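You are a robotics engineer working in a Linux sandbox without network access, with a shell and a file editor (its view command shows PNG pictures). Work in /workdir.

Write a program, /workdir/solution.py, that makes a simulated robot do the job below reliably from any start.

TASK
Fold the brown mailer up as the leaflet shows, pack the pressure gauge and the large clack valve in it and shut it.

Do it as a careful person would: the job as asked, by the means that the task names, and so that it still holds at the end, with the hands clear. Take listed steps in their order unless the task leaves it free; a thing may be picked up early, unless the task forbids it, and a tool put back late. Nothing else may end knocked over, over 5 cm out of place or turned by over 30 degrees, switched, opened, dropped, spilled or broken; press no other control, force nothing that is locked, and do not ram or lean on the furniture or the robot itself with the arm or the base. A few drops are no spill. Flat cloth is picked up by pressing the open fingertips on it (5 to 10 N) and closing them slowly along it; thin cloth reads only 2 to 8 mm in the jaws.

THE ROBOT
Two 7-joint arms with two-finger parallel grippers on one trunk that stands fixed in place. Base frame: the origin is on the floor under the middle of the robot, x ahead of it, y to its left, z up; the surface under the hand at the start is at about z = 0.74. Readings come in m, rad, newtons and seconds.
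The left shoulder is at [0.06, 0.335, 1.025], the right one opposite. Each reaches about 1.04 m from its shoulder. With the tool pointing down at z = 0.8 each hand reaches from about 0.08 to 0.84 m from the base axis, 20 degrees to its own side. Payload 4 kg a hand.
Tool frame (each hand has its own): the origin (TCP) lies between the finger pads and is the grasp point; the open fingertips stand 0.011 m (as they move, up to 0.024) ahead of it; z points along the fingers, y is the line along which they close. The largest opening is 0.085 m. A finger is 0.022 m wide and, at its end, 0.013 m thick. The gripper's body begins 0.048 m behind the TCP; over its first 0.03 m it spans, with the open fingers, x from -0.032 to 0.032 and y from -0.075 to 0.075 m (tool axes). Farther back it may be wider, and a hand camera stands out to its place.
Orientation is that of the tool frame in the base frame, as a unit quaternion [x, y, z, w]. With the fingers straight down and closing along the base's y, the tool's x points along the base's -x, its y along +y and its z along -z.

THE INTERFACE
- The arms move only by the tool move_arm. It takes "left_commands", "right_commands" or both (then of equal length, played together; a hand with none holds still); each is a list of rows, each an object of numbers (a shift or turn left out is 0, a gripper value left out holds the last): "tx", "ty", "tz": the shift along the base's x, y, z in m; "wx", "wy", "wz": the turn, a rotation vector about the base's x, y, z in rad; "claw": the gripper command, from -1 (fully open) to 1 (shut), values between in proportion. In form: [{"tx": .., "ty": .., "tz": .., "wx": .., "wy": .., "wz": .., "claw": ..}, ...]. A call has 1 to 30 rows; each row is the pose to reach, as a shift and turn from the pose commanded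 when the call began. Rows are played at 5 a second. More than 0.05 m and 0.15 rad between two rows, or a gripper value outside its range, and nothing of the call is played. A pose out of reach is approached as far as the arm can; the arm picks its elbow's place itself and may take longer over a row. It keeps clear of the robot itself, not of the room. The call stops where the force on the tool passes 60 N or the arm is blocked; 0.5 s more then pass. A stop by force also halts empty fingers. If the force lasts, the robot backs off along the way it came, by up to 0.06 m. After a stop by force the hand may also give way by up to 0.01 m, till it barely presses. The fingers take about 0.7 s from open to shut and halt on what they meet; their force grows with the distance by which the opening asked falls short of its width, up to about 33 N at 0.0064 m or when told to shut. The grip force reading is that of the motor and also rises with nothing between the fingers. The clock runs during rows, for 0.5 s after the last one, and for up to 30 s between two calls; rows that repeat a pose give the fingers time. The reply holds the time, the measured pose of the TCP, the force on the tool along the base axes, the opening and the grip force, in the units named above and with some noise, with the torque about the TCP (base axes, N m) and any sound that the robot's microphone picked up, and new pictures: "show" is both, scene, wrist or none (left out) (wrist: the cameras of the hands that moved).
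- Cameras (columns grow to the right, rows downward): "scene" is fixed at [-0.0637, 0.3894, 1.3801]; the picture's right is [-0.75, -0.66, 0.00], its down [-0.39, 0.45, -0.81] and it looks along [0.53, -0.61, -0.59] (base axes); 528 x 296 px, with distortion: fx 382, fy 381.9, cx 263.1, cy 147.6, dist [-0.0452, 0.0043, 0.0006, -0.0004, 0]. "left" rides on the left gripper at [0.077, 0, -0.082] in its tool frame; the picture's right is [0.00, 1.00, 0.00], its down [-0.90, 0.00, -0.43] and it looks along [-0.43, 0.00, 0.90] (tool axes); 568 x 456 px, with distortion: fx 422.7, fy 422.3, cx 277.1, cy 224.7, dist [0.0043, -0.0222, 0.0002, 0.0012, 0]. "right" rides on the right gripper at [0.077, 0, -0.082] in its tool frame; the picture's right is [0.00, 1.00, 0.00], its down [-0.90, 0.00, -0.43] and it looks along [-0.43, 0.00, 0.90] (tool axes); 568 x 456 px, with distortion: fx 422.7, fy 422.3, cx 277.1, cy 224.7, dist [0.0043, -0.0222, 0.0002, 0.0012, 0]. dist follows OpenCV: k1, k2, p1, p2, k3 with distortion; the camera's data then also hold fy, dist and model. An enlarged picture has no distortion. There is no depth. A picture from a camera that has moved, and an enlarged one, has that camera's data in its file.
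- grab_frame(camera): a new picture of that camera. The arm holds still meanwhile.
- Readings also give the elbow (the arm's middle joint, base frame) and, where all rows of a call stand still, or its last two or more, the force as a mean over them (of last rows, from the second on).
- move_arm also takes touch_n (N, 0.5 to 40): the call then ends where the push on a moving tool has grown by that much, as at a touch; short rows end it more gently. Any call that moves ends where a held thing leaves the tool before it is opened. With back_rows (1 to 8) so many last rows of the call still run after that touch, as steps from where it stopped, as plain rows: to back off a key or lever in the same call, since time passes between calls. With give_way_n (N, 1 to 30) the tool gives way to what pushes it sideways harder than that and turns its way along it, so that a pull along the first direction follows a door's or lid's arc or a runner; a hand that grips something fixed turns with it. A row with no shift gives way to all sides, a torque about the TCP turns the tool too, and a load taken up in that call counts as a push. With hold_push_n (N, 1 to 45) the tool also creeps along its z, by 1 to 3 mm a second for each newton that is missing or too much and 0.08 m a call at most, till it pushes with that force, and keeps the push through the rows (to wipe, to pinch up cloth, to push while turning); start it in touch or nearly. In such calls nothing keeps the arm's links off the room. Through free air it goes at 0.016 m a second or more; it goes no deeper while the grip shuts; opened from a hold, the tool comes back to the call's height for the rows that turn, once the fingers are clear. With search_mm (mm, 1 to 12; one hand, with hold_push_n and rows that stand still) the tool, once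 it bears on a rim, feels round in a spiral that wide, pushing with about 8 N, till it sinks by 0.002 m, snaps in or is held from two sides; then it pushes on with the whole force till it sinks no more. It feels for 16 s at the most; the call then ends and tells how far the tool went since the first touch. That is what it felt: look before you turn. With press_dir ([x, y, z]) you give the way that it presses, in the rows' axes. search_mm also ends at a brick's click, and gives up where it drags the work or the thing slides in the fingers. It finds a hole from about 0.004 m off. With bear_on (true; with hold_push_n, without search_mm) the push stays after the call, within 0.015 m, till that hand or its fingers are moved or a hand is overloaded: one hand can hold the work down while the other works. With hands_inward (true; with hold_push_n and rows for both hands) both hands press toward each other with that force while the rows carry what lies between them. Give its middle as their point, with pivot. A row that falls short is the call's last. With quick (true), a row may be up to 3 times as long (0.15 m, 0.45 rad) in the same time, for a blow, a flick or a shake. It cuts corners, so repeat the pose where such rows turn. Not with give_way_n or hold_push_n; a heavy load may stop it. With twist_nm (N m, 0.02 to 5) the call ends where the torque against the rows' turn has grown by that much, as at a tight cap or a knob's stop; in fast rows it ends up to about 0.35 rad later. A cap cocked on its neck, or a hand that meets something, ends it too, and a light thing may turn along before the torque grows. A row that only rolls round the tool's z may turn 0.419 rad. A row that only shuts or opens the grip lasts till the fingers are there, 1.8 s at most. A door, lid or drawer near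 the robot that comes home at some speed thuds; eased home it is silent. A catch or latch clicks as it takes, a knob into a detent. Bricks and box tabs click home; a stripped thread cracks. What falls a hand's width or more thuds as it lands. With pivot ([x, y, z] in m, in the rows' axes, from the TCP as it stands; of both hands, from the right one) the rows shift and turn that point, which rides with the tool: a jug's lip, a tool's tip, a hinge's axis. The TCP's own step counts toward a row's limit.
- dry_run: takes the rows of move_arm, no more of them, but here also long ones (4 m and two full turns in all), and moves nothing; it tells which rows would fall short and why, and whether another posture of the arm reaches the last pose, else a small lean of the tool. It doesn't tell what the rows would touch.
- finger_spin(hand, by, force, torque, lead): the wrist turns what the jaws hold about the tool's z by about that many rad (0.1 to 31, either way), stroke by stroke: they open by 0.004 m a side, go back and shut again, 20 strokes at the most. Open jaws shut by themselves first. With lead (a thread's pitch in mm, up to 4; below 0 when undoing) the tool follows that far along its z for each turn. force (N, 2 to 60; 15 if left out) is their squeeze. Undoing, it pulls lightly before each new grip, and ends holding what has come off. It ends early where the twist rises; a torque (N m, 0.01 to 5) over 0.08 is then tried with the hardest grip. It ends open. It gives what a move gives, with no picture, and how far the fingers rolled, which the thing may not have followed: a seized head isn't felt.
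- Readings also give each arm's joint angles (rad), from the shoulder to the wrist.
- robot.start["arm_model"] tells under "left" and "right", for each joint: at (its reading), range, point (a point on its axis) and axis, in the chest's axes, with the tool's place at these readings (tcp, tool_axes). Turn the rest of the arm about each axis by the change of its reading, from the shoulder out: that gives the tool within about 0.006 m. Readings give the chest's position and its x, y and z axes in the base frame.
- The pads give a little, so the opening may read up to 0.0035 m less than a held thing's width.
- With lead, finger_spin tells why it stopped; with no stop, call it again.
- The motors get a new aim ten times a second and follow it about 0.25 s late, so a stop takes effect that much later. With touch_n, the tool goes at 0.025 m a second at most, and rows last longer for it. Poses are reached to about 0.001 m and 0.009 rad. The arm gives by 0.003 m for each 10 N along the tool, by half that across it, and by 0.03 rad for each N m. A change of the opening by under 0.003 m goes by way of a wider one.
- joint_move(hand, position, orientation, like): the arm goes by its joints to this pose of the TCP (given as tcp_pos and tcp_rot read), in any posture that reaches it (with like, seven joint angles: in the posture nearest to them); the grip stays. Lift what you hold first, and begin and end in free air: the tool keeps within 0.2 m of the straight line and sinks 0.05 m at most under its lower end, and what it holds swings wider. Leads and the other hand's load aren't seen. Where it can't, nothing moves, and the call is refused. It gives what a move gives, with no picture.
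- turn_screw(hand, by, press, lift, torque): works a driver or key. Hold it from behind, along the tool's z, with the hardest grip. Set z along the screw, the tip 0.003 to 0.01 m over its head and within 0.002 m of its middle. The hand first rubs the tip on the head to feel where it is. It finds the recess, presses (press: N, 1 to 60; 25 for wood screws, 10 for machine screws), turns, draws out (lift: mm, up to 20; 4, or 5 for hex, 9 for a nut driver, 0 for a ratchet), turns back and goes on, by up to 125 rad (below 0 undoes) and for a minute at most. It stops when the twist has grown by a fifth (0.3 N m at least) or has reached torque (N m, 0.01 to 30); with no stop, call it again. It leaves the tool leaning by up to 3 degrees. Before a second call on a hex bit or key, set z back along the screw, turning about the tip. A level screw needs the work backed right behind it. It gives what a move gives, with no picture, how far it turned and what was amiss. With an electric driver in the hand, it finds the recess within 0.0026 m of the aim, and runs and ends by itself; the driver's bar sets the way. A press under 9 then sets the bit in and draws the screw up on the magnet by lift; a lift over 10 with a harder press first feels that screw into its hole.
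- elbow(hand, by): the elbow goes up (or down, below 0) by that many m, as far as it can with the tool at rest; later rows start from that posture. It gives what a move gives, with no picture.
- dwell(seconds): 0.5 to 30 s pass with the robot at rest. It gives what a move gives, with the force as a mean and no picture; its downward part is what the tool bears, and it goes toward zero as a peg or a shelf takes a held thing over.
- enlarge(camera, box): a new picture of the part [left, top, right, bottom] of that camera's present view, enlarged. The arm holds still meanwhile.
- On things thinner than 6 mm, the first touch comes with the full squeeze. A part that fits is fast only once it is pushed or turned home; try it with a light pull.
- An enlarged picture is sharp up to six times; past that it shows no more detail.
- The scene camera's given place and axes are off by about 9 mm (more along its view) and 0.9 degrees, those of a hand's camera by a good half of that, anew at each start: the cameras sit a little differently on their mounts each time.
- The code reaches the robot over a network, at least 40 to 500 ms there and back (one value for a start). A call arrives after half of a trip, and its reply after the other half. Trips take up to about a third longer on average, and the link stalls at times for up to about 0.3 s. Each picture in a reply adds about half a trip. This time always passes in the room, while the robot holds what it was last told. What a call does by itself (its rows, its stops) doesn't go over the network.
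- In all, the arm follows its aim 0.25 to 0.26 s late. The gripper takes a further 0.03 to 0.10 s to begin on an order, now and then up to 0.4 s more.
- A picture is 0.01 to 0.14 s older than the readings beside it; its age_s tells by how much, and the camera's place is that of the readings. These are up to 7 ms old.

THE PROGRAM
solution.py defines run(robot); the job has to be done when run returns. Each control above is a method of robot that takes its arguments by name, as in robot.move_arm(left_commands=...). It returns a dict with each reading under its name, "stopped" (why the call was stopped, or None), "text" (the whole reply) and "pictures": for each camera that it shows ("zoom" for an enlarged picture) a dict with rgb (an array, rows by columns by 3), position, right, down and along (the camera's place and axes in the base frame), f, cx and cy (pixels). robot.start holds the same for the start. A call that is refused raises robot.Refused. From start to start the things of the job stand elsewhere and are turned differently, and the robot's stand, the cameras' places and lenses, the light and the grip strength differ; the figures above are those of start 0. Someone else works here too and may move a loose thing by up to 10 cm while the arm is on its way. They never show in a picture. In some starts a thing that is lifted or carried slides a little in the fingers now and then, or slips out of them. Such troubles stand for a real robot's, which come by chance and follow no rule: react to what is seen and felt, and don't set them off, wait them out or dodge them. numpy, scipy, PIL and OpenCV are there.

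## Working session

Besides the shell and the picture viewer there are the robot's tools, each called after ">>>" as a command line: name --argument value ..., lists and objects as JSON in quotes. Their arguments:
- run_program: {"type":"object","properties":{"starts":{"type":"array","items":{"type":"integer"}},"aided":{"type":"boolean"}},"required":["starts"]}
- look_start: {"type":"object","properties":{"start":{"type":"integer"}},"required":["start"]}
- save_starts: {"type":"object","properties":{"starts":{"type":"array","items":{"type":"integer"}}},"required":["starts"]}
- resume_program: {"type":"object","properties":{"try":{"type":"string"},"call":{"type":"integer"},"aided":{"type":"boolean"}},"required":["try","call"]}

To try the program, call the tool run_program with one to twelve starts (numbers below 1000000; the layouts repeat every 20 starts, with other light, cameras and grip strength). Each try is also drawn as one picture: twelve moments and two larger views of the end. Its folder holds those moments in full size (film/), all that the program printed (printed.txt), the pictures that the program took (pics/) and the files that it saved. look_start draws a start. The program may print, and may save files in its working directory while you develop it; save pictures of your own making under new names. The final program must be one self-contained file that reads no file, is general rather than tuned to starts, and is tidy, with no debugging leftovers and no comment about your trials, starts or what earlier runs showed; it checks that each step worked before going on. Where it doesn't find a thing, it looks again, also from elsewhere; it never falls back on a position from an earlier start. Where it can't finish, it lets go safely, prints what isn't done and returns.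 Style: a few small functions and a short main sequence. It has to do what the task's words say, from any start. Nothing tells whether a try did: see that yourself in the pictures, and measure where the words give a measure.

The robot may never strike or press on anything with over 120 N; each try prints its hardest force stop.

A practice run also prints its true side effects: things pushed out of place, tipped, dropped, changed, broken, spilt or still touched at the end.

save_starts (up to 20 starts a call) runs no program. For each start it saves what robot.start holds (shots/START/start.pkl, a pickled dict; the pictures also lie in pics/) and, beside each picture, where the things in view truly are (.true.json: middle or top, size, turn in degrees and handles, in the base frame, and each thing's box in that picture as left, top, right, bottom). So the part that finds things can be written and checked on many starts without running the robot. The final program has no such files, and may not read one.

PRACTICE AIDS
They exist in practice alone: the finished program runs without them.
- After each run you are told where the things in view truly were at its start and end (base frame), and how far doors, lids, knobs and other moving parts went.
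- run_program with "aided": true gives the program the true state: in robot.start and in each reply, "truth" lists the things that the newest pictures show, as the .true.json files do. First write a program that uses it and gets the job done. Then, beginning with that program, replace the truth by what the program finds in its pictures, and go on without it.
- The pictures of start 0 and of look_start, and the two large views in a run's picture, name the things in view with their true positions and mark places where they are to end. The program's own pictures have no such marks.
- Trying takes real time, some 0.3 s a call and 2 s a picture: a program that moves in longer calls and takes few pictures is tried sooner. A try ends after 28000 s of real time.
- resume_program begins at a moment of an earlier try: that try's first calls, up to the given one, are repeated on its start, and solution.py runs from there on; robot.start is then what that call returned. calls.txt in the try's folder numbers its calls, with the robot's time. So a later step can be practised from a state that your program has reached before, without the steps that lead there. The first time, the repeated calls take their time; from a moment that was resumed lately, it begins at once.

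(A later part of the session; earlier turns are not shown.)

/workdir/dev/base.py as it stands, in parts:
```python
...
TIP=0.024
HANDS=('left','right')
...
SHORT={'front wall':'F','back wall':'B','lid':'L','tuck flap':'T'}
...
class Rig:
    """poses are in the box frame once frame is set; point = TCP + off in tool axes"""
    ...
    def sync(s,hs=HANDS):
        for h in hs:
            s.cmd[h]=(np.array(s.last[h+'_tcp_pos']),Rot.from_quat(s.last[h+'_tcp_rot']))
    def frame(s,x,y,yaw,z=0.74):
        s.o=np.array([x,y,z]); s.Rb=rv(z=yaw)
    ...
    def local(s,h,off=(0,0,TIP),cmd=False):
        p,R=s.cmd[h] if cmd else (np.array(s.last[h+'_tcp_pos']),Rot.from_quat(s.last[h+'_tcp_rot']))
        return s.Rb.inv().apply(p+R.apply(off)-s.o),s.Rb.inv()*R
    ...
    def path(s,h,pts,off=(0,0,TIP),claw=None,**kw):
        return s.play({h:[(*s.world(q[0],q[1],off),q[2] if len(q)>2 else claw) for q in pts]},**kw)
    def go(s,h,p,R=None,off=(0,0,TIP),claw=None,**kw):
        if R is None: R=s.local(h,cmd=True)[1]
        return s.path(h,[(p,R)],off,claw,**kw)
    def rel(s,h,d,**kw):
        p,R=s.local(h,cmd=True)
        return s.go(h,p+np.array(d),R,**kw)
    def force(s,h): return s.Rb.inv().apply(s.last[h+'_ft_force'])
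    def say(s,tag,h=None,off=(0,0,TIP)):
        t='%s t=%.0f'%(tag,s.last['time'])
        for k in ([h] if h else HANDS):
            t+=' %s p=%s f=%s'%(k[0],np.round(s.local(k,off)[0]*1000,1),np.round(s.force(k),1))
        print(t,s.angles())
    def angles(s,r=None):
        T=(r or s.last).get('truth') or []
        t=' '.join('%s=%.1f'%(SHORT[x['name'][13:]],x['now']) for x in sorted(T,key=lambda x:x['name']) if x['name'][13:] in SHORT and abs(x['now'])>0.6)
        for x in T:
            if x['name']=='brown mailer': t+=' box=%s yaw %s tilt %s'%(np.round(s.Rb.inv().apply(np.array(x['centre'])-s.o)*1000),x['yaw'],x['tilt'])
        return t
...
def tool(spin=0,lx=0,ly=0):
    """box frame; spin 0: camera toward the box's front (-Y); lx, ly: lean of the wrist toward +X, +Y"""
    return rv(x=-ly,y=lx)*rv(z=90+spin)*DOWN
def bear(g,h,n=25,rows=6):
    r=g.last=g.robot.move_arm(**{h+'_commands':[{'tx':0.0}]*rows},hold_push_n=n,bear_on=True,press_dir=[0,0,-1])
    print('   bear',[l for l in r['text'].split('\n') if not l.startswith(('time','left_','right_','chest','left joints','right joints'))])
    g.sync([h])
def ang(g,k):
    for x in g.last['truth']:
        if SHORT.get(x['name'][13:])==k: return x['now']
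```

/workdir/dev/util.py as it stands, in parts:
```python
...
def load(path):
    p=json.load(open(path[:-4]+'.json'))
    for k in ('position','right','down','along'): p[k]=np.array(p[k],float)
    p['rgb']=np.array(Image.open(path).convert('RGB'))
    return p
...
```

>>> run_program --starts '[10]' --aided true

```text
start 10: the program ran to its end; ended at 168 s after 35 calls; force stops 0; side effects: ply table is still touched; mailer is still touched; picture: runs/015_start10/film.png
truly, at the start (base frame, m): brown mailer middle [0.492, -0.15, 0.741], turned -96.0 degrees; pressure gauge middle [0.338, 0.173, 0.748], turned 37.0 degrees; brown mailer inside top [0.496, -0.151, 0.743], turned -96.0 degrees; large clack valve middle [0.559, 0.204, 0.749], turned -147.0 degrees; brown mailer back wall middle [0.574, -0.158, 0.741], turned to -0.0 degrees (shut 90.0, open 0.0); whistle bowl middle [0.577, 0.395, 0.799], turned -90.0 degrees; brown mailer right outer wall middle [0.481, -0.264, 0.741], turned to -0.0 degrees (shut 90.0, open 0.0); brown mailer right back ear middle [0.562, -0.26, 0.741], turned to 0.0 degrees (shut 90.0, open 0.0); whistle disc middle [0.509, 0.393, 0.758], turned -90.0 degrees; brown mailer front wall middle [0.411, -0.142, 0.741], turned to 0.0 degrees (shut 90.0, open 0.0); brown mailer right wall top middle [0.478, -0.298, 0.741], turned to -0.0 degrees (shut 90.0, open 0.0); brown mailer right front ear middle [0.402, -0.244, 0.741], turned to -0.0 degrees (shut 90.0, open 0.0); brown mailer right inner wall middle [0.474, -0.33, 0.741], turned to -0.0 degrees (shut 90.0, open 0.0); brown mailer left inner wall middle [0.51, 0.03, 0.741], turned to -0.0 degrees (shut 90.0, open 0.0); brown mailer lid middle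 [0.654, -0.166, 0.741], turned to -0.0 degrees (shut 90.0, open 0.0); brown mailer right lid wing middle [0.645, -0.26, 0.741], turned to 0.0 degrees (shut 90.0, open 0.0)
truly, at the end (base frame, m): brown mailer middle [0.501, -0.154, 0.741], turned -96.0 degrees; brown mailer inside top [0.505, -0.155, 0.743], turned -96.0 degrees; large clack valve middle [0.559, 0.204, 0.749], turned -147.0 degrees; brown mailer back wall middle [0.582, -0.162, 0.742], turned to 0.2 degrees (shut 90.0, open 0.0); brown mailer front wall middle [0.421, -0.146, 0.75], turned to 16.8 degrees (shut 90.0, open 0.0); brown mailer right front ear middle [0.412, -0.249, 0.75], turned to -0.0 degrees (shut 90.0, open 0.0); brown mailer right back ear middle [0.571, -0.264, 0.742], turned to 0.1 degrees (shut 90.0, open 0.0); brown mailer right outer wall middle [0.49, -0.268, 0.742], turned to 0.7 degrees (shut 90.0, open 0.0); brown mailer left back ear middle [0.591, -0.06, 0.742], turned to 0.1 degrees (shut 90.0, open 0.0); brown mailer lid middle [0.662, -0.17, 0.742], turned to -0.1 degrees (shut 90.0, open 0.0); brown mailer left outer wall middle [0.512, -0.041, 0.742], turned to 0.3 degrees (shut 90.0, open 0.0); brown mailer left front ear middle [0.432, -0.045, 0.75], turned to -0.0 degrees (shut 90.0, open 0.0); brown mailer right wall top middle [0.486, -0.301, 0.742], turned to -0.0 degrees (shut 90.0, open 0.0); brown mailer right lid wing middle [0.653, -0.264, 0.742], turned to -0.0 degrees (shut 90.0, open 0.0); brown mailer left wall top middle [0.515, -0.007, 0.742], turned to -0.0 degrees (shut 90.0, open 0.0); brown mailer left lid wing middle [0.671, -0.076, 0.742], turned to -0.0 degrees (shut 90.0, open 0.0)
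truly, parts that move: brown mailer back wall turns from 90 (shut) to 0 (open) degrees: -0 at the start, -0 to 2.9 on the way, 0.2 at the end; brown mailer right outer wall turns from 90 (shut) to 0 (open) degrees: -0 at the start, -0 to 0.8 on the way, 0.7 at the end; brown mailer right back ear turns from 90 (shut) to 0 (open) degrees: 0 at the start, 0 to 0.1 on the way, 0.1 at the end; brown mailer front wall turns from 90 (shut) to 0 (open) degrees: 0 at the start, 0 to 38.5 on the way, 16.8 at the end; brown mailer right wall top turns from 90 (shut) to 0 (open) degrees: -0 at the start, -0 to -0 on the way, -0 at the end; brown mailer right front ear turns from 90 (shut) to 0 (open) degrees: -0 at the start, -0 to -0 on the way, -0 at the end; brown mailer right inner wall turns from 90 (shut) to 0 (open) degrees: -0 at the start, -0 to -0 on the way, -0 at the end; brown mailer left inner wall turns from 90 (shut) to 0 (open) degrees: -0 at the start, -0 to -0 on the way, -0 at the end
7 -117.8    3.1] f=[ 0.8 -9.5  0.6] F=2.8 ro=0.8 box=[2. 5. 1.] yaw -95.0 tilt 0
lift t=17 r p=[  27.6 -116.7    7.7] f=[  0.8 -12.8  -0.2] F=6.3 ro=0.8 box=[2. 6. 2.] yaw -96.0 tilt 0
lift t=18 r p=[  28.  -115.9   12.2] f=[  1.3 -12.7   0.3] B=1.3 F=8.2 ro=0.8 box=[2. 7. 3.] yaw -96.0 tilt 1
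lift t=20 r p=[  28.  -114.3   17.5] f=[  0.8 -13.2  -0.1] B=2.2 F=10.9 ro=0.8 box=[3. 7. 3.] yaw -96.0 tilt 2
lift t=21 r p=[  28.  -112.7   21.9] f=[  1.2 -14.5  -0.2] B=2.9 F=13.2 ro=0.8 box=[3. 8. 4.] yaw -96.0 tilt 3
lift t=22 r p=[  28.1 -108.5   27.5] f=[  2.2 -11.6   1.4] F=26.6 ro=0.8 box=[3. 8. 1.] yaw -96.0 tilt 0
lift t=24 r p=[  28.  -105.7   32.5] f=[  1.8 -14.4   3.6] F=31.9 ro=0.8 box=[3. 8. 1.] yaw -96.0 tilt 0
released t=25 r p=[  25.3 -127.9   32.7] f=[ 0.1  0.1 -0.3] F=9.8 ro=0.8 box=[3. 8. 1.] yaw -96.0 tilt 0
under t=28 r p=[  22.4 -113.7   15.1] f=[-0.9 -4.1  7.7] F=9.8 ro=0.8 box=[3. 8. 1.] yaw -96.0 tilt 0
to 45 t=31 r p=[ 22.8 -90.7  42.9] f=[ 0.  -5.3 -0.6] B=1.5 F=38.5 ro=0.8 box=[3. 9. 3.] yaw -96.0 tilt 1
   SHORT right 0.0087
  back t=33 r p=[ 22.3 -99.9  21.4] f=[-0.1 -0.6 -0.3] F=20.9 ro=0.8 box=[3. 9. 1.] yaw -96.0 tilt 0
to 60 t=36 r p=[ 24.8 -82.8  52.2] f=[-0.1 -0.3 -0.1] F=17.0 ro=0.8 box=[3. 9. 1.] yaw -96.0 tilt 0
  back t=38 r p=[  25.1 -101.3   34.2] f=[-0.4 -0.1  0. ] F=17.0 ro=0.8 box=[3. 9. 1.] yaw -96.0 tilt 0
to 90 t=42 r p=[ 24.6 -53.   52.6] f=[-0.4 -0.2  0.7] F=17.0 ro=0.8 box=[3. 9. 1.] yaw -96.0 tilt 0
  back t=44 r p=[ 25.6 -90.2  36.8] f=[-0.4 -0.1 -0.8] F=17.0 ro=0.8 box=[3. 9. 1.] yaw -96.0 tilt 0
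     20s F=17.0 ro=0.8 box=[3. 9. 1.] yaw -96.0 tilt 0
to 105 t=69 r p=[ 25.4 -39.9  51.9] f=[-0.2 -0.   0.3] F=17.0 ro=0.8 box=[3. 9. 1.] yaw -96.0 tilt 0
  back t=72 r p=[ 25.2 -78.8  45.6] f=[-0.7  0.3  0.2] F=17.0 ro=0.8 box=[3. 9. 1.] yaw -96.0 tilt 0
     20s F=16.9 ro=0.7 box=[3. 9. 1.] yaw -96.0 tilt 0
to 120 t=96 r p=[ 25.1 -27.4  47.6] f=[-1.1  0.3  0.4] F=16.9 ro=0.7 box=[3. 9. 1.] yaw -96.0 tilt 0
  held 20s t=117 r p=[ 25.3 -27.1  47.1] f=[-0.3 -0.2  0. ] F=16.9 ro=0.7 box=[3. 9. 1.] yaw -96.0 tilt 0
  back t=120 r p=[ 25.2 -66.7  51.6] f=[-0.1 -0.4 -0.5] F=16.9 ro=0.7 box=[3. 9. 1.] yaw -96.0 tilt 0
     20s F=16.9 ro=0.7 box=[3. 9. 1.] yaw -96.0 tilt 0
to 135 t=145 r p=[ 25.1 -15.9  39.5] f=[0.  1.  0.6] F=16.9 ro=0.7 box=[3. 9. 1.] yaw -96.0 tilt 0
  back t=147 r p=[ 25.1 -52.7  53.8] f=[-0.3  0.1 -0.1] F=16.9 ro=0.7 box=[3. 9. 1.] yaw -96.0 tilt 0
     20s F=16.8 ro=0.7 box=[3. 9. 1.] yaw -96.0 tilt 0
```

```bash
cd /workdir; cat runs/015_start10/calls.txt | head -20 | tr '\n' ';'; cat >> dev/base.py <<'EOF'
def boxframe(g,T=None):
    T=T or g.last['truth']
    P={'front wall':(0,-0.0515),'back wall':(0,0.0515),'left outer wall':(-0.084,0),'right outer wall':(0.084,0)}
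    A=[];B=[]
    for x in T:
        if x['name']=='brown mailer': A.append((0,0));B.append(x['centre'][:2]); yaw=x['yaw']
        n=x['name'][13:]
        if n in P: A+=[P[n]];B+=[x['pivot'][:2]]
    A=np.array(A)@[1,1j];B=np.array(B)@[1,1j]
    r=np.sum((B-B.mean())*np.conj(A-A.mean()))+0.01*np.exp(1j*np.radians(yaw)); r/=abs(r); c=B.mean()-r*A.mean()
    g.frame(c.real,c.imag,np.degrees(np.angle(r)))
EOF
cat > dev/e5.py <<'EOF'
def run(robot):
    g=Rig(robot); boxframe(g); X=0.025
    lean=20
    R2=tool(0,0,-lean)
    off=(-0.011,0,TIP)
    def at(a):
        t=np.radians(a); e=np.array([0,-np.cos(t),np.sin(t)]); n=np.array([0,-np.sin(t),-np.cos(t)])
        c=np.array([X,-0.0515,0.0015])+0.060*e+0.0015*n
        return c+0.010*(R2.apply([0,0,1]) if a<90-lean else -e)
    a=16
    g.go('right',at(a)+[0,-0.012,0.003],R2,off=off); g.say('under','right',off)
    for a1 in (45,60,90,105,120,135):
        g.path('right',[(at(b),R2) for b in np.arange(a,a1+1,5)]+[(at(a1),R2)]*5,off=off); g.say('to %d'%a1,'right',off)
        if a1==120: g.last=robot.dwell(seconds=20); g.say('  held 20s','right',off)
        a=max(a1-50,16)
        g.path('right',[(at(b),R2) for b in np.arange(a1,a-1,-5)],off=off)
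        if a<20: g.rel('right',[0,-0.01,0])
        print('     back',g.angles())
        g.last=robot.dwell(seconds=20); print('     20s',g.angles())
EOF
cat dev/base.py dev/e5.py > solution.py
```

```text
1 1.9 s move_arm;2 4.6 s move_arm;3 6.3 s move_arm;4 7.1 s move_arm;5 9.0 s move_arm;6 11.2 s move_arm;7 12.3 s move_arm;8 13.2 s move_arm;9 14.6 s move_arm;10 15.9 s move_arm;11 17.1 s move_arm;12 18.4 s move_arm;13 19.7 s move_arm;14 20.9 s move_arm;15 22.2 s move_arm;16 23.5 s move_arm;17 25.1 s move_arm;18 27.7 s move_arm;19 30.7 s move_arm;20 32.8 s move_arm;
```

>>> resume_program --try "015_start10" --call 17 --aided true

```text
start 10: the program ran to its end; ended at 214 s after 22 calls; force stops 0; side effects: ply table is still touched; mailer is still touched; mailer front is still touched; picture: runs/016_start10/film.png
truly, at the start (base frame, m): brown mailer middle [0.492, -0.15, 0.741], turned -96.0 degrees; pressure gauge middle [0.338, 0.173, 0.748], turned 37.0 degrees; brown mailer inside top [0.496, -0.151, 0.743], turned -96.0 degrees; large clack valve middle [0.559, 0.204, 0.749], turned -147.0 degrees; brown mailer back wall middle [0.574, -0.158, 0.741], turned to -0.0 degrees (shut 90.0, open 0.0); whistle bowl middle [0.577, 0.395, 0.799], turned -90.0 degrees; brown mailer right outer wall middle [0.481, -0.264, 0.741], turned to -0.0 degrees (shut 90.0, open 0.0); brown mailer right back ear middle [0.562, -0.26, 0.741], turned to 0.0 degrees (shut 90.0, open 0.0); whistle disc middle [0.509, 0.393, 0.758], turned -90.0 degrees; brown mailer front wall middle [0.411, -0.142, 0.741], turned to 0.0 degrees (shut 90.0, open 0.0); brown mailer right wall top middle [0.478, -0.298, 0.741], turned to -0.0 degrees (shut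 90.0, open 0.0); brown mailer right front ear middle [0.402, -0.244, 0.741], turned to -0.0 degrees (shut 90.0, open 0.0); brown mailer right inner wall middle [0.474, -0.33, 0.741], turned to -0.0 degrees (shut 90.0, open 0.0); brown mailer left inner wall middle [0.51, 0.03, 0.741], turned to -0.0 degrees (shut 90.0, open 0.0); brown mailer lid middle [0.654, -0.166, 0.741], turned to -0.0 degrees (shut 90.0, open 0.0); brown mailer right lid wing middle [0.645, -0.26, 0.741], turned to 0.0 degrees (shut 90.0, open 0.0)
truly, at the end (base frame, m): brown mailer middle [0.5, -0.154, 0.741], turned -96.0 degrees; brown mailer inside top [0.504, -0.155, 0.743], turned -96.0 degrees; large clack valve middle [0.559, 0.204, 0.749], turned -147.0 degrees; brown mailer front wall middle [0.446, -0.149, 0.771], turned to 83.1 degrees (shut 90.0, open 0.0); brown mailer back wall middle [0.582, -0.162, 0.742], turned to 0.3 degrees (shut 90.0, open 0.0); brown mailer right front ear middle [0.436, -0.251, 0.77], turned to -0.2 degrees (shut 90.0, open 0.0); brown mailer right back ear middle [0.571, -0.264, 0.742], turned to 0.1 degrees (shut 90.0, open 0.0); brown mailer right outer wall middle [0.489, -0.268, 0.742], turned to 0.2 degrees (shut 90.0, open 0.0); brown mailer left back ear middle [0.591, -0.06, 0.742], turned to 0.0 degrees (shut 90.0, open 0.0); brown mailer lid middle [0.662, -0.17, 0.742], turned to -0.1 degrees (shut 90.0, open 0.0); brown mailer left outer wall middle [0.512, -0.041, 0.742], turned to 0.2 degrees (shut 90.0, open 0.0); brown mailer left front ear middle [0.456, -0.047, 0.77], turned to -0.1 degrees (shut 90.0, open 0.0); brown mailer right wall top middle [0.486, -0.302, 0.742], turned to -0.0 degrees (shut 90.0, open 0.0); brown mailer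 right lid wing middle [0.653, -0.264, 0.742], turned to -0.0 degrees (shut 90.0, open 0.0); brown mailer left lid wing middle [0.671, -0.076, 0.742], turned to -0.0 degrees (shut 90.0, open 0.0); brown mailer left wall top middle [0.515, -0.007, 0.742], turned to -0.0 degrees (shut 90.0, open 0.0)
truly, parts that move: brown mailer back wall turns from 90 (shut) to 0 (open) degrees: -0 at the start, -0 to 2.8 on the way, 0.3 at the end; brown mailer right outer wall turns from 90 (shut) to 0 (open) degrees: -0 at the start, -0 to 0.7 on the way, 0.2 at the end; brown mailer right back ear turns from 90 (shut) to 0 (open) degrees: 0 at the start, 0 to 0.1 on the way, 0.1 at the end; brown mailer front wall turns from 90 (shut) to 0 (open) degrees: 0 at the start, 0 to 133 on the way, 83.1 at the end; brown mailer right wall top turns from 90 (shut) to 0 (open) degrees: -0 at the start, -0 to -0 on the way, -0 at the end; brown mailer right front ear turns from 90 (shut) to 0 (open) degrees: -0 at the start, -0.2 to -0 on the way, -0.2 at the end; brown mailer right inner wall turns from 90 (shut) to 0 (open) degrees: -0 at the start, -0 to -0 on the way, -0 at the end; brown mailer left inner wall turns from 90 (shut) to 0 (open) degrees: -0 at the start, -0 to -0 on the way, -0 at the end
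under t=27 r p=[  25.4 -118.4   10.1] f=[-0.1  0.4  0.3] F=10.3 box=[-0. -0.  1.] yaw -96.0 tilt 0
to 45 t=30 r p=[ 25.  -95.   33.5] f=[ 0.6 -6.3  0.7] F=40.7 box=[-0. -0.  2.] yaw -96.0 tilt 1
     back F=18.3 box=[-0. -0.  1.] yaw -96.0 tilt 0
     20s F=18.2 box=[-0. -0.  1.] yaw -96.0 tilt 0
to 60 t=57 r p=[ 25.2 -81.6  44.2] f=[ 0.7 -3.  -0.3] B=1.8 F=55.3 box=[-0. -0.  3.] yaw -96.0 tilt 2
     back F=26.5 box=[-0. -0.  1.] yaw -96.0 tilt 0
     20s F=26.5 box=[-0. -0.  1.] yaw -96.0 tilt 0
to 90 t=86 r p=[ 24.8 -54.8  52.3] f=[-0.8 -2.5 -0.3] F=86.9 box=[-0. -0.  2.] yaw -96.0 tilt 1
     back F=44.1 box=[-0. -0.  1.] yaw -96.0 tilt 0
     20s F=44.1 box=[-0. -0.  1.] yaw -96.0 tilt 0
to 105 t=114 r p=[ 23.9 -41.2  50.8] f=[-0.7 -3.   1.3] F=103.0 box=[-0. -0.  2.] yaw -96.0 tilt 0
     back F=54.0 box=[-0. -0.  1.] yaw -96.0 tilt 0
     20s F=54.1 box=[-0. -0.  1.] yaw -96.0 tilt 0
to 120 t=142 r p=[ 24.7 -29.4  46.4] f=[ 0.5 -1.5  2.1] F=117.4 box=[-0. -0.  1.] yaw -96.0 tilt 0
  held 20s t=162 r p=[ 24.7 -29.3  46.4] f=[-0.  -0.8  1.2] F=117.4 box=[-0. -0.  1.] yaw -96.0 tilt 0
     back F=69.1 box=[-0. -0.  1.] yaw -96.0 tilt 0
     20s F=69.0 box=[-0. -0.  1.] yaw -96.0 tilt 0
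to 135 t=190 r p=[ 24.5 -17.8  39. ] f=[-0.5 -1.2  3.3] F=133.0 box=[-0. -0.  1.] yaw -96.0 tilt 0
     back F=83.2 box=[-0. -0.  1.] yaw -96.0 tilt 0
     20s F=83.1 box=[-0. -0.  1.] yaw -96.0 tilt 0
```

```bash
cd /workdir; cat > dev/e5.py <<'EOF'
def run(robot):
    g=Rig(robot); boxframe(g); X=0.065
    R2=tool(0,25,-10)
    off=(-0.011,0.004,TIP)
    def at(a):
        t=np.radians(a); e=np.array([0,-np.cos(t),np.sin(t)]); n=np.array([0,-np.sin(t),-np.cos(t)])
        o=np.array([0,0.014*max(0,a-135)/45,0.003*max(0,a-135)/45])*0
        return np.array([X,-0.0515,0.0015])+0.05*e+0.002*n
    def free(tag):
        g.rel('right',[0,-0.02,0.03],step=0.005); print('     free',tag,g.angles())
    g.path('right',[(at(b)-[0.04,0,0],tool(0,0,-20)) for b in (80,70,60,50)],off=off);print('     back',g.angles())
    g.go('right',at(50),R2,off=off)
    for a1,hold in ((150,0),(165,0),(180,0),(180,20),(180,0)):
        g.path('right',[(at(b),R2) for b in np.arange(55,a1+1,5)]+[(at(a1),R2)]*3,off=off); g.say('to %d'%a1,'right',off)
        if hold: g.last=robot.dwell(seconds=hold); g.say('  held','right',off)
        g.path('right',[(at(b),R2) for b in np.arange(a1,54,-5)],off=off)
        print('     back',g.angles())
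    g.last=robot.dwell(seconds=30); print('     30s',g.angles())
EOF
cat dev/base.py dev/e5.py > solution.py
```

```text
(no output)
```

>>> resume_program --try "016_start10" --call 39 --aided true

```text
start 10: the program ran to its end; ended at 318 s after 15 calls; force stops 4, the hardest at 82 N; side effects: mailer is still touched; picture: runs/017_start10/film.png
truly, at the start (base frame, m): brown mailer middle [0.492, -0.15, 0.741], turned -96.0 degrees; pressure gauge middle [0.338, 0.173, 0.748], turned 37.0 degrees; brown mailer inside top [0.496, -0.151, 0.743], turned -96.0 degrees; large clack valve middle [0.559, 0.204, 0.749], turned -147.0 degrees; brown mailer back wall middle [0.574, -0.158, 0.741], turned to -0.0 degrees (shut 90.0, open 0.0); whistle bowl middle [0.577, 0.395, 0.799], turned -90.0 degrees; brown mailer right outer wall middle [0.481, -0.264, 0.741], turned to -0.0 degrees (shut 90.0, open 0.0); brown mailer right back ear middle [0.562, -0.26, 0.741], turned to 0.0 degrees (shut 90.0, open 0.0); whistle disc middle [0.509, 0.393, 0.758], turned -90.0 degrees; brown mailer front wall middle [0.411, -0.142, 0.741], turned to 0.0 degrees (shut 90.0, open 0.0); brown mailer right wall top middle [0.478, -0.298, 0.741], turned to -0.0 degrees (shut 90.0, open 0.0); brown mailer right front ear middle [0.402, -0.244, 0.741], turned to -0.0 degrees (shut 90.0, open 0.0); brown mailer right inner wall middle [0.474, -0.33, 0.741], turned to -0.0 degrees (shut 90.0, open 0.0); brown mailer left inner wall middle [0.51, 0.03, 0.741], turned to -0.0 degrees (shut 90.0, open 0.0); brown mailer lid middle [0.654, -0.166, 0.741], turned to -0.0 degrees (shut 90.0, open 0.0); brown mailer right lid wing middle [0.645, -0.26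, 0.741], turned to 0.0 degrees (shut 90.0, open 0.0)
truly, at the end (base frame, m): brown mailer middle [0.517, -0.161, 0.741], turned -90.0 degrees; brown mailer inside top [0.521, -0.161, 0.743], turned -90.0 degrees; large clack valve middle [0.559, 0.204, 0.749], turned -147.0 degrees; brown mailer back wall middle [0.6, -0.161, 0.741], turned to 0.0 degrees (shut 90.0, open 0.0); brown mailer front wall middle [0.466, -0.16, 0.772], turned to 91.0 degrees (shut 90.0, open 0.0); brown mailer right front ear middle [0.458, -0.261, 0.771], turned to -20.2 degrees (shut 90.0, open 0.0); brown mailer right outer wall middle [0.517, -0.275, 0.742], turned to 0.5 degrees (shut 90.0, open 0.0); brown mailer right back ear middle [0.598, -0.263, 0.742], turned to 0.4 degrees (shut 90.0, open 0.0); brown mailer left back ear middle [0.598, -0.058, 0.742], turned to 0.1 degrees (shut 90.0, open 0.0); brown mailer left outer wall middle [0.518, -0.047, 0.742], turned to 0.0 degrees (shut 90.0, open 0.0); brown mailer left front ear middle [0.457, -0.06, 0.771], turned to -26.5 degrees (shut 90.0, open 0.0); brown mailer lid middle [0.68, -0.161, 0.742], turned to 0.0 degrees (shut 90.0, open 0.0); brown mailer right wall top middle [0.517, -0.308, 0.742], turned to -0.1 degrees (shut 90.0, open 0.0); brown mailer left wall top middle [0.518, -0.013, 0.742], turned to -0.0 degrees (shut 90.0, open 0.0); brown mailer right lid wing middle [0.68, -0.256, 0.742], turned to 0.1 degrees (shut 90.0, open 0.0); brown mailer left lid wing middle [0.68, -0.067, 0.742], turned to 0.0 degrees (shut 90.0, open 0.0)
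truly, parts that move: brown mailer back wall turns from 90 (shut) to 0 (open) degrees: -0 at the start, -0 to 1.5 on the way, 0 at the end; brown mailer right outer wall turns from 90 (shut) to 0 (open) degrees: -0 at the start, -0 to 0.7 on the way, 0.5 at the end; brown mailer right back ear turns from 90 (shut) to 0 (open) degrees: 0 at the start, 0 to 0.5 on the way, 0.4 at the end; brown mailer front wall turns from 90 (shut) to 0 (open) degrees: 0 at the start, 0 to 152 on the way, 91 at the end; brown mailer right wall top turns from 90 (shut) to 0 (open) degrees: -0 at the start, -0.1 to -0 on the way, -0.1 at the end; brown mailer right front ear turns from 90 (shut) to 0 (open) degrees: -0 at the start, -39.2 to -0 on the way, -20.2 at the end; brown mailer right inner wall turns from 90 (shut) to 0 (open) degrees: -0 at the start, -0.1 to -0 on the way, -0.1 at the end; brown mailer left inner wall turns from 90 (shut) to 0 (open) degrees: -0 at the start, -0 to -0 on the way, -0 at the end
     back F=74.5 box=[ 0. -0.  1.] yaw -96.0 tilt 0
to 150 t=222 r p=[ 65.2 -13.1  32.1] f=[ 0.1 -8.1  9.2] F=145.1 lfe=-22.7 rfe=-22.4 box=[ 0. -0.  1.] yaw -96.0 tilt 0
     back F=81.2 lfe=-8.2 rfe=-8.0 box=[ 0. -0.  1.] yaw -96.0 tilt 0
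   SHORT right 0.0139
to 165 t=232 r p=[ 65.1 -10.5  28.6] f=[  4.2 -19.8  31.1] F=149.5 lfe=-38.0 rfe=-28.7 box=[-0.  1.  1.] yaw -95.0 tilt 0
   stopped: row 3 (right hand): the force on the tool passed its limit at 65
     back F=147.2 lfe=-30.7 rfe=-28.2 box=[2. 3. 1.] yaw -94.0 tilt 0
   stopped: row 29 (right hand): the force on the tool passed its limit at 6
to 180 t=240 r p=[64.2 -5.8 26.6] f=[ 0.1 -3.1  9.8] F=147.2 lfe=-32.5 rfe=-29.5 ro=0.7 box=[3. 9. 1.] yaw -92.0 tilt 0
     back F=87.9 lfe=-20.2 rfe=-15.1 ro=0.7 box=[3. 9. 1.] yaw -92.0 tilt 0
   SHORT right 0.0172
to 180 t=252 r p=[63.6 -5.7 20.5] f=[  4.6 -20.3  51.4] F=152.0 lfe=-47.7 rfe=-38.0 box=[ 4. 11.  1.] yaw -92.0 tilt 0
  held t=273 r p=[63.1 -2.  20.5] f=[  2.1 -14.3  47.4] F=151.9 lfe=-48.6 rfe=-38.3 box=[ 4. 14.  1.] yaw -91.0 tilt 0
   stopped: row 2 (right hand): the force on the tool passed its limit at 82
     back F=148.1 lfe=-35.9 rfe=-33.4 box=[ 4. 16.  1.] yaw -90.0 tilt 0
   SHORT right 0.0148
   stopped: row 1 (right hand): the force on the tool passed its limit at 79
to 180 t=281 r p=[64.2 -2.7 21.5] f=[ 2.1 -4.9 11.5] F=147.8 lfe=-35.9 rfe=-33.1 box=[ 5. 17.  1.] yaw -90.0 tilt 0
     back F=91.0 lfe=-26.6 rfe=-20.2 box=[ 5. 17.  1.] yaw -90.0 tilt 0
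     30s F=91.0 lfe=-26.5 rfe=-20.2 box=[ 5. 17.  1.] yaw -90.0 tilt 0
```

```bash
cd /workdir
cat > dev/geo.py <<'EOF'
import numpy as np, cv2
from scipy.spatial.transform import Rotation as Rot
from scipy.spatial import ConvexHull
from PIL import Image
def mir(P,s): return [(s*x,y) for x,y in P]
def rectp(x,y0,y1): return [(-x,y0),(x,y0),(x,y1),(-x,y1)]
# name: parent, hinge point, outward dir, outline (mm, flat)
PAN={'base':(None,None,None,rectp(84,-51.5,51.5)),
 'F':('base',(0,-51.5),(0,-1),rectp(82,-110.5,-51.5)),
 'B':('base',(0,51.5),(0,1),rectp(82,51.5,112)),
 'L':('B',(0,112),(0,1),rectp(73,112,211)),
 'T':('L',(0,211),(0,1),[(-68,211),(68,211),(68,245),(63,258),(50,264),(-50,264),(-63,258),(-68,245)])}
for k,s in (('l',-1),('r',1)):
    PAN[k+'fe']=('F',(s*81.5,0),(s,0),mir([(81.5,-55),(123,-55),(127,-59),(127,-93),(104,-107),(81.5,-108.5)],s))
    PAN[k+'be']=('B',(s*81.5,0),(s,0),mir([(81.5,55),(123,55),(127,59),(127,93),(104,107),(81.5,108.5)],s))
    PAN[k+'o']=('base',(s*84,0),(s,0),mir([(84,-52),(90,-53),(144.5,-53),(144.5,53),(90,53),(84,52)],s))
    PAN[k+'t']=(k+'o',(s*144.5,0),(s,0),mir([(144.5,-49),(151,-49),(151,49),(144.5,49)],s))
    PAN[k+'i']=(k+'t',(s*151,0),(s,0),mir([(151,-49),(207,-46.5),(207,46.5),(151,49)],s))
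    PAN[k+'w']=('L',(s*73,0),(s,0),mir([(73,113.5),(85,117),(100,128),(112,142),(121,157),(121,186),(73,204)],s))
def transforms(A):
    T={'base':(Rot.identity(),np.zeros(3))}
    for k,(par,h,d,_) in PAN.items():
        if par is None: continue
        R=Rot.from_rotvec(np.cross([*d,0],[0,0,1])*np.radians(A.get(k,0))); h=np.array([*h,1.5])
        Rp,tp=T[par]; T[k]=(Rp*R,Rp.apply(h-R.apply(h))+tp)
    return T
def panels(A,R0=Rot.identity(),t0=np.zeros(3)):
    T=transforms(A); out={}
    for k,(R,t) in T.items():
        V=np.array([(x,y,z) for x,y in PAN[k][3] for z in (0,3)],float)
        out[k]=R0.apply(R.apply(V)+t)+t0
    return out
def bx(x0,x1,y0,y1,z0,z1): return np.array([(x,y,z) for x in (x0,x1) for y in (y0,y1) for z in (z0,z1)],float)
def cyl(r,z0,z1): return np.array([(r*np.cos(a),r*np.sin(a),z) for a in np.arange(12)*np.pi/6 for z in (z0,z1)])
def tipz(gap):
    y=gap/2+ (55.4-42.5)-13.2; return 24-57.2+np.sqrt(57.2**2-y*y)*1.0 if False else 24-13*(57.2-np.sqrt(57.2**2-(gap/2*0.87)**2))/13.55
def hand(p,R,gap=0):
    """p: TCP in mm"""
    z=tipz(gap); g=gap/2; P={}
    for s in (-1,1):
        m=np.array([1,s,1]); k='+' if s>0 else '-'
        P['pad'+k]=bx(-11,11,g,g+7.5,z-37.5,z)*m
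        P['back'+k]=bx(-7.5,7.5,g+7,g+13,z-45,z-6)*m
        P['knob'+k]=bx(-7.5,7.5,g+7,g+30,z-57,z-44)*m
        P['knuckle'+k]=np.vstack([bx(-14,14,g+1,g+13,z-48,z-39),bx(-19.5,19.5,7,19,-83,-71)])*m
        P['link'+k]=np.vstack([bx(-13,13,62,75,-44,-34),bx(-13,13,56,68,-93,-83)])*m
    P['palm']=np.vstack([bx(-14,14,-15,15,-49,-48),bx(-14,14,-42,42,-100,-78)])
    P['body']=cyl(38,-330,-100); P['cam']=bx(35,96,-13,13,-118,-83); P['block']=bx(-54,-33,-15,15,-119,-83); P['vis']=bx(30,78,-47,47,-165,-135)
    return {k:R.apply(v)+p for k,v in P.items()}
def samples(V):
    H=ConvexHull(V); pts=[V]
    for s in H.simplices:
        for a,b in ((0,1),(1,2),(0,2)):
            n=max(2,int(np.linalg.norm(V[s[a]]-V[s[b]])/3)); pts.append(np.linspace(V[s[a]],V[s[b]],n))
    return np.vstack(pts),H.equations
def clearance(A,B,n=3):
    SA={k:samples(v) for k,v in A.items()}; SB={k:samples(v) for k,v in B.items()}; out=[]
    for a,(pa,ea) in SA.items():
        for b,(pb,eb) in SB.items():
            if np.max(np.maximum(A[a].min(0)-B[b].max(0),B[b].min(0)-A[a].max(0)))>40: continue
            d=min((pa@eb[:,:3].T+eb[:,3]).max(1).min(),(pb@ea[:,:3].T+ea[:,3]).max(1).min())
            out.append((round(float(d),1),a,b))
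    return sorted(out)[:n]
def render(groups,az=-60,el=25,centre=(0,0,60),scale=1.1,size=(520,400),text=''):
    a,e=np.radians([az,el]); fw=-np.array([np.cos(e)*np.cos(a),np.cos(e)*np.sin(a),np.sin(e)]); rt=np.array([-np.sin(a),np.cos(a),0]); dn=np.cross(fw,rt)
    W,H=size; img=np.full((H,W,3),235,np.uint8); zb=np.full((H,W),1e9); ids=np.zeros((H,W),int); n=0
    for items,col in groups:
        for k,V in items.items():
            Hh=ConvexHull(V); Q=(V-centre)@np.array([rt,dn,fw]).T; uv=Q[:,:2]*scale+[W/2,H/2]; n+=1
            for s,eq in zip(Hh.simplices,Hh.equations):
                nz=eq[:3]@fw
                if nz>-1e-3: continue
                x0,y0=np.maximum(np.floor(uv[s].min(0)),0).astype(int); x1,y1=np.minimum(np.ceil(uv[s].max(0))+1,[W,H]).astype(int)
                if x1<=x0 or y1<=y0: continue
                m=np.zeros((y1-y0,x1-x0),np.uint8); cv2.fillConvexPoly(m,np.round((uv[s]-[x0,y0])*16).astype(np.int32),1,shift=4)
                xx,yy=np.meshgrid(np.arange(x0,x1),np.arange(y0,y1))
                z=Q[s[0],2]-((xx-uv[s[0],0])*(eq[:3]@rt)+(yy-uv[s[0],1])*(eq[:3]@dn))/scale/nz
                z=np.clip(z,Q[s,2].min(),Q[s,2].max())
                ok=(m>0)&(z<zb[y0:y1,x0:x1]); zb[y0:y1,x0:x1][ok]=z[ok]; ids[y0:y1,x0:x1][ok]=n
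                img[y0:y1,x0:x1][ok]=np.array(col)*(0.62+0.38*(eq[:3]@[0.35,-0.5,0.79]))
    img[1:][ids[1:]!=ids[:-1]]=30; img[:,1:][ids[:,1:]!=ids[:,:-1]]=30
    cv2.putText(img,text,(4,14),0,0.42,(200,0,0)); return img
def scene(A,hands,R0=Rot.identity(),t0=np.zeros(3)):
    return [(panels(A,R0,t0),(225,175,125))]+[(h,c) for h,c in zip(hands,((130,160,230),(140,220,150)))]
def grid(ims,cols=3,out='my/a.png'):
    while len(ims)%cols: ims.append(ims[0]*0)
    Image.fromarray(np.vstack([np.hstack(ims[i:i+cols]) for i in range(0,len(ims),cols)])).save(out)
EOF
cat > dev/view.py <<'EOF'
"""view.py RUN 'tags or indices' az el [scale] : draw logged states"""
import sys,glob,pickle; sys.path.insert(0,'dev')
from geo import *
run=sorted(glob.glob('runs/*'))[-1] if sys.argv[1]=='-' else glob.glob('runs/'+sys.argv[1]+'*')[0]
L=pickle.load(open(run+'/log.pkl','rb'))
sel=eval('L['+sys.argv[2]+']') if ':' in sys.argv[2] else [L[int(i)] for i in sys.argv[2].split(',')]
views=eval(sys.argv[3]) if len(sys.argv)>3 else [(-70,25)]
sc=float(sys.argv[4]) if len(sys.argv)>4 else 1.2
cen=eval(sys.argv[5]) if len(sys.argv)>5 else (0,0,70)
ims=[]
for e in sel:
    hs=[hand(np.array(e[h][0])*1000,Rot.from_quat(e[h][1]),e[h][2]*1000) for h in ('left','right')]
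    R0=Rot.from_euler('z',e['yaw'],degrees=True); t0=np.array(e['pos'])
    P=panels(e['A'],R0,t0)
    print(e['n'],e['tag'],'L',clearance(hs[0],P,2),'R',clearance(hs[1],P,2),'LR',clearance(hs[0],hs[1],1))
    for az,el in views: ims.append(render(scene(e['A'],hs,R0,t0),az,el,centre=cen,scale=sc,text='%d %s'%(e['n'],e['tag'])))
grid(ims)
EOF
python3 - <<'EOF'
s=open('dev/base.py').read()
s=s.replace("""        print(t,s.angles())
""","""        s.record(tag); print('#%d'%(len(s.log)-1),t,s.angles())
    def record(s,tag):
        if not hasattr(s,'log'): s.log=[]; s.A={}; s.bp=(np.zeros(3),0)
        for x in s.last.get('truth') or []:
            if x['name'][13:] in SHORT: s.A[SHORT[x['name'][13:]]]=x['now']
            if x['name']=='brown mailer': s.bp=(s.Rb.inv().apply(np.array(x['centre'])-s.o)*1000-[0,0,1.3],x['yaw']-s.Rb.as_euler('zyx',degrees=True)[0])
        e=dict(n=len(s.log),tag=tag,A=dict(s.A),pos=s.bp[0],yaw=s.bp[1])
        for h in HANDS:
            p,R=s.local(h,(0,0,0)); e[h]=(p,R.as_quat(),s.last[h+'_finger_gap']); e[h+'_q']=s.last[h+'_joint angles']
        s.log.append(e); pickle.dump(s.log,open('log.pkl','wb'))
""")
s=s.replace("abs(x['now'])>0.6","abs(x['now'])>1.5").replace("'%s=%.1f'%(SHORT","'%s=%.0f'%(SHORT")
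s=s.replace("t+=' box=%s yaw %s tilt %s'%(np.round(s.Rb.inv().apply(np.array(x['centre'])-s.o)*1000),x['yaw'],x['tilt'])","t+=' box=%d,%d,%d/%.0f/%d'%(*np.round(s.Rb.inv().apply(np.array(x['centre'])-s.o)*1000),x['yaw']-s.Rb.as_euler('zyx',degrees=True)[0],x['tilt'])")
s=s.replace("t+=' %s p=%s f=%s'%(k[0],np.round(s.local(k,off)[0]*1000,1),np.round(s.force(k),1))","t+=' %s %.0f,%.0f,%.1f f %.0f,%.0f,%.0f'%(k[0],*s.local(k,off)[0]*1000,*s.force(k))")
a=s.index("def bear("); b=s.index("def ang(")
s=s[:a]+'''SHOULDER={'left':np.array([0.06,0.335,0]),'right':np.array([0.06,-0.335,0])}
def bear(g,h,n=25,rows=5,comp=0.35):
    d=SHOULDER[h]-np.array(g.last[h+'_tcp_pos']); d[2]=0; d=d/np.linalg.norm(d)*comp-[0,0,1]
    r=g.last=g.robot.move_arm(**{h+'_commands':[{'tx':0.0}]*rows},hold_push_n=n,bear_on=True,press_dir=list(d/np.linalg.norm(d)))
    g.sync([h])
'''+s[b:]
open('dev/base.py','w').write(s)
EOF
cat > dev/t1.py <<'EOF'
import sys; sys.path.insert(0,'dev')
from geo import *
from base import tool
def H(tip,R,gap=0,off=(0,0,24)): return hand(np.array(tip,float)-R.apply(off),R,gap)
ims=[]
def show(A,l,r,t,az=-60,el=25):
    P=panels(A); print(t,'L',clearance(l,P,3),'R',clearance(r,P,3),'LR',clearance(l,r,1)); ims.append(render(scene(A,[l,r]),az,el,centre=(0,0,80),text=t))
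show(dict(F=137),H((-10,18,7),tool(0,-30,10)),H((60,-13,38),tool(0,20,-10),off=(-11,0,24)),'front 137')
show(dict(F=77,B=135,L=7),H((-165,0,7),tool(0,-35,0)),H((30,-98,127),tool(0,20,0),off=(-11,0,24)),'back 135')
show(dict(F=90,B=75,rfe=150),H((-45,0,7),tool(0,-30,-10)),H((55,-48,8),tool(-90,0,0),30),'ear')
show(dict(F=77,B=90,rbe=150,rfe=95,lfe=95),H((-45,0,7),tool(0,-30,-10)),H((55,48,8),tool(-90,0,0),30),'back ear',az=-20)
show(dict(F=77,B=75,rbe=95,rfe=95,lfe=95,lbe=95,ro=90,rt=70,ri=70),H((-45,0,7),tool(0,-25,0)),H((65,0,35),tool(0,15,0),40),'roll',az=-90,el=10)
show(dict(F=90,B=90,rbe=90,rfe=90,lfe=90,lbe=90,ro=90,rt=90,ri=90,lo=90,lt=90,li=90,L=45,T=90,lw=90,rw=90),H((-245,0,7),tool(0,-25,0)),H((265,0,35),tool(0,15,0),40),'lid',az=-30,el=20)
grid(ims)
EOF
python3 dev/t1.py
```

```text
front 137 L [(-1.4, 'pad+', 'base'), (1.4, 'back+', 'base'), (2.2, 'pad-', 'base')] R [(-1.1, 'pad+', 'F'), (-1.1, 'pad-', 'F'), (2.1, 'back-', 'F')] LR [(32.6, 'link-', 'knuckle+')]
back 135 L [(-0.3, 'pad+', 'li'), (1.4, 'back+', 'li'), (4.0, 'pad-', 'li')] R [(-3.7, 'pad-', 'T'), (-3.6, 'pad+', 'T'), (-2.8, 'back-', 'T')] LR []
ear L [(-1.4, 'pad+', 'base'), (1.4, 'back+', 'base'), (2.2, 'pad-', 'base')] R [(-2.7, 'pad+', 'rfe'), (0.3, 'knuckle+', 'rfe'), (2.9, 'back+', 'rfe')] LR [(0.7, 'link-', 'cam')]
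back ear L [(-6.3, 'knuckle+', 'lfe'), (-1.4, 'pad+', 'base'), (-1.0, 'knob+', 'lfe')] R [(-34.6, 'body', 'T'), (-29.0, 'body', 'L'), (-18.8, 'body', 'rw')] LR [(24.4, 'link-', 'vis')]
roll L [(-0.1, 'knuckle+', 'lfe'), (0.7, 'knuckle+', 'lbe'), (0.8, 'pad+', 'base')] R [(-0.5, 'pad-', 'ro'), (4.8, 'pad-', 'rbe'), (4.9, 'pad-', 'rfe')] LR [(12.4, 'link-', 'link+')]
lid L [] R [] LR []
```

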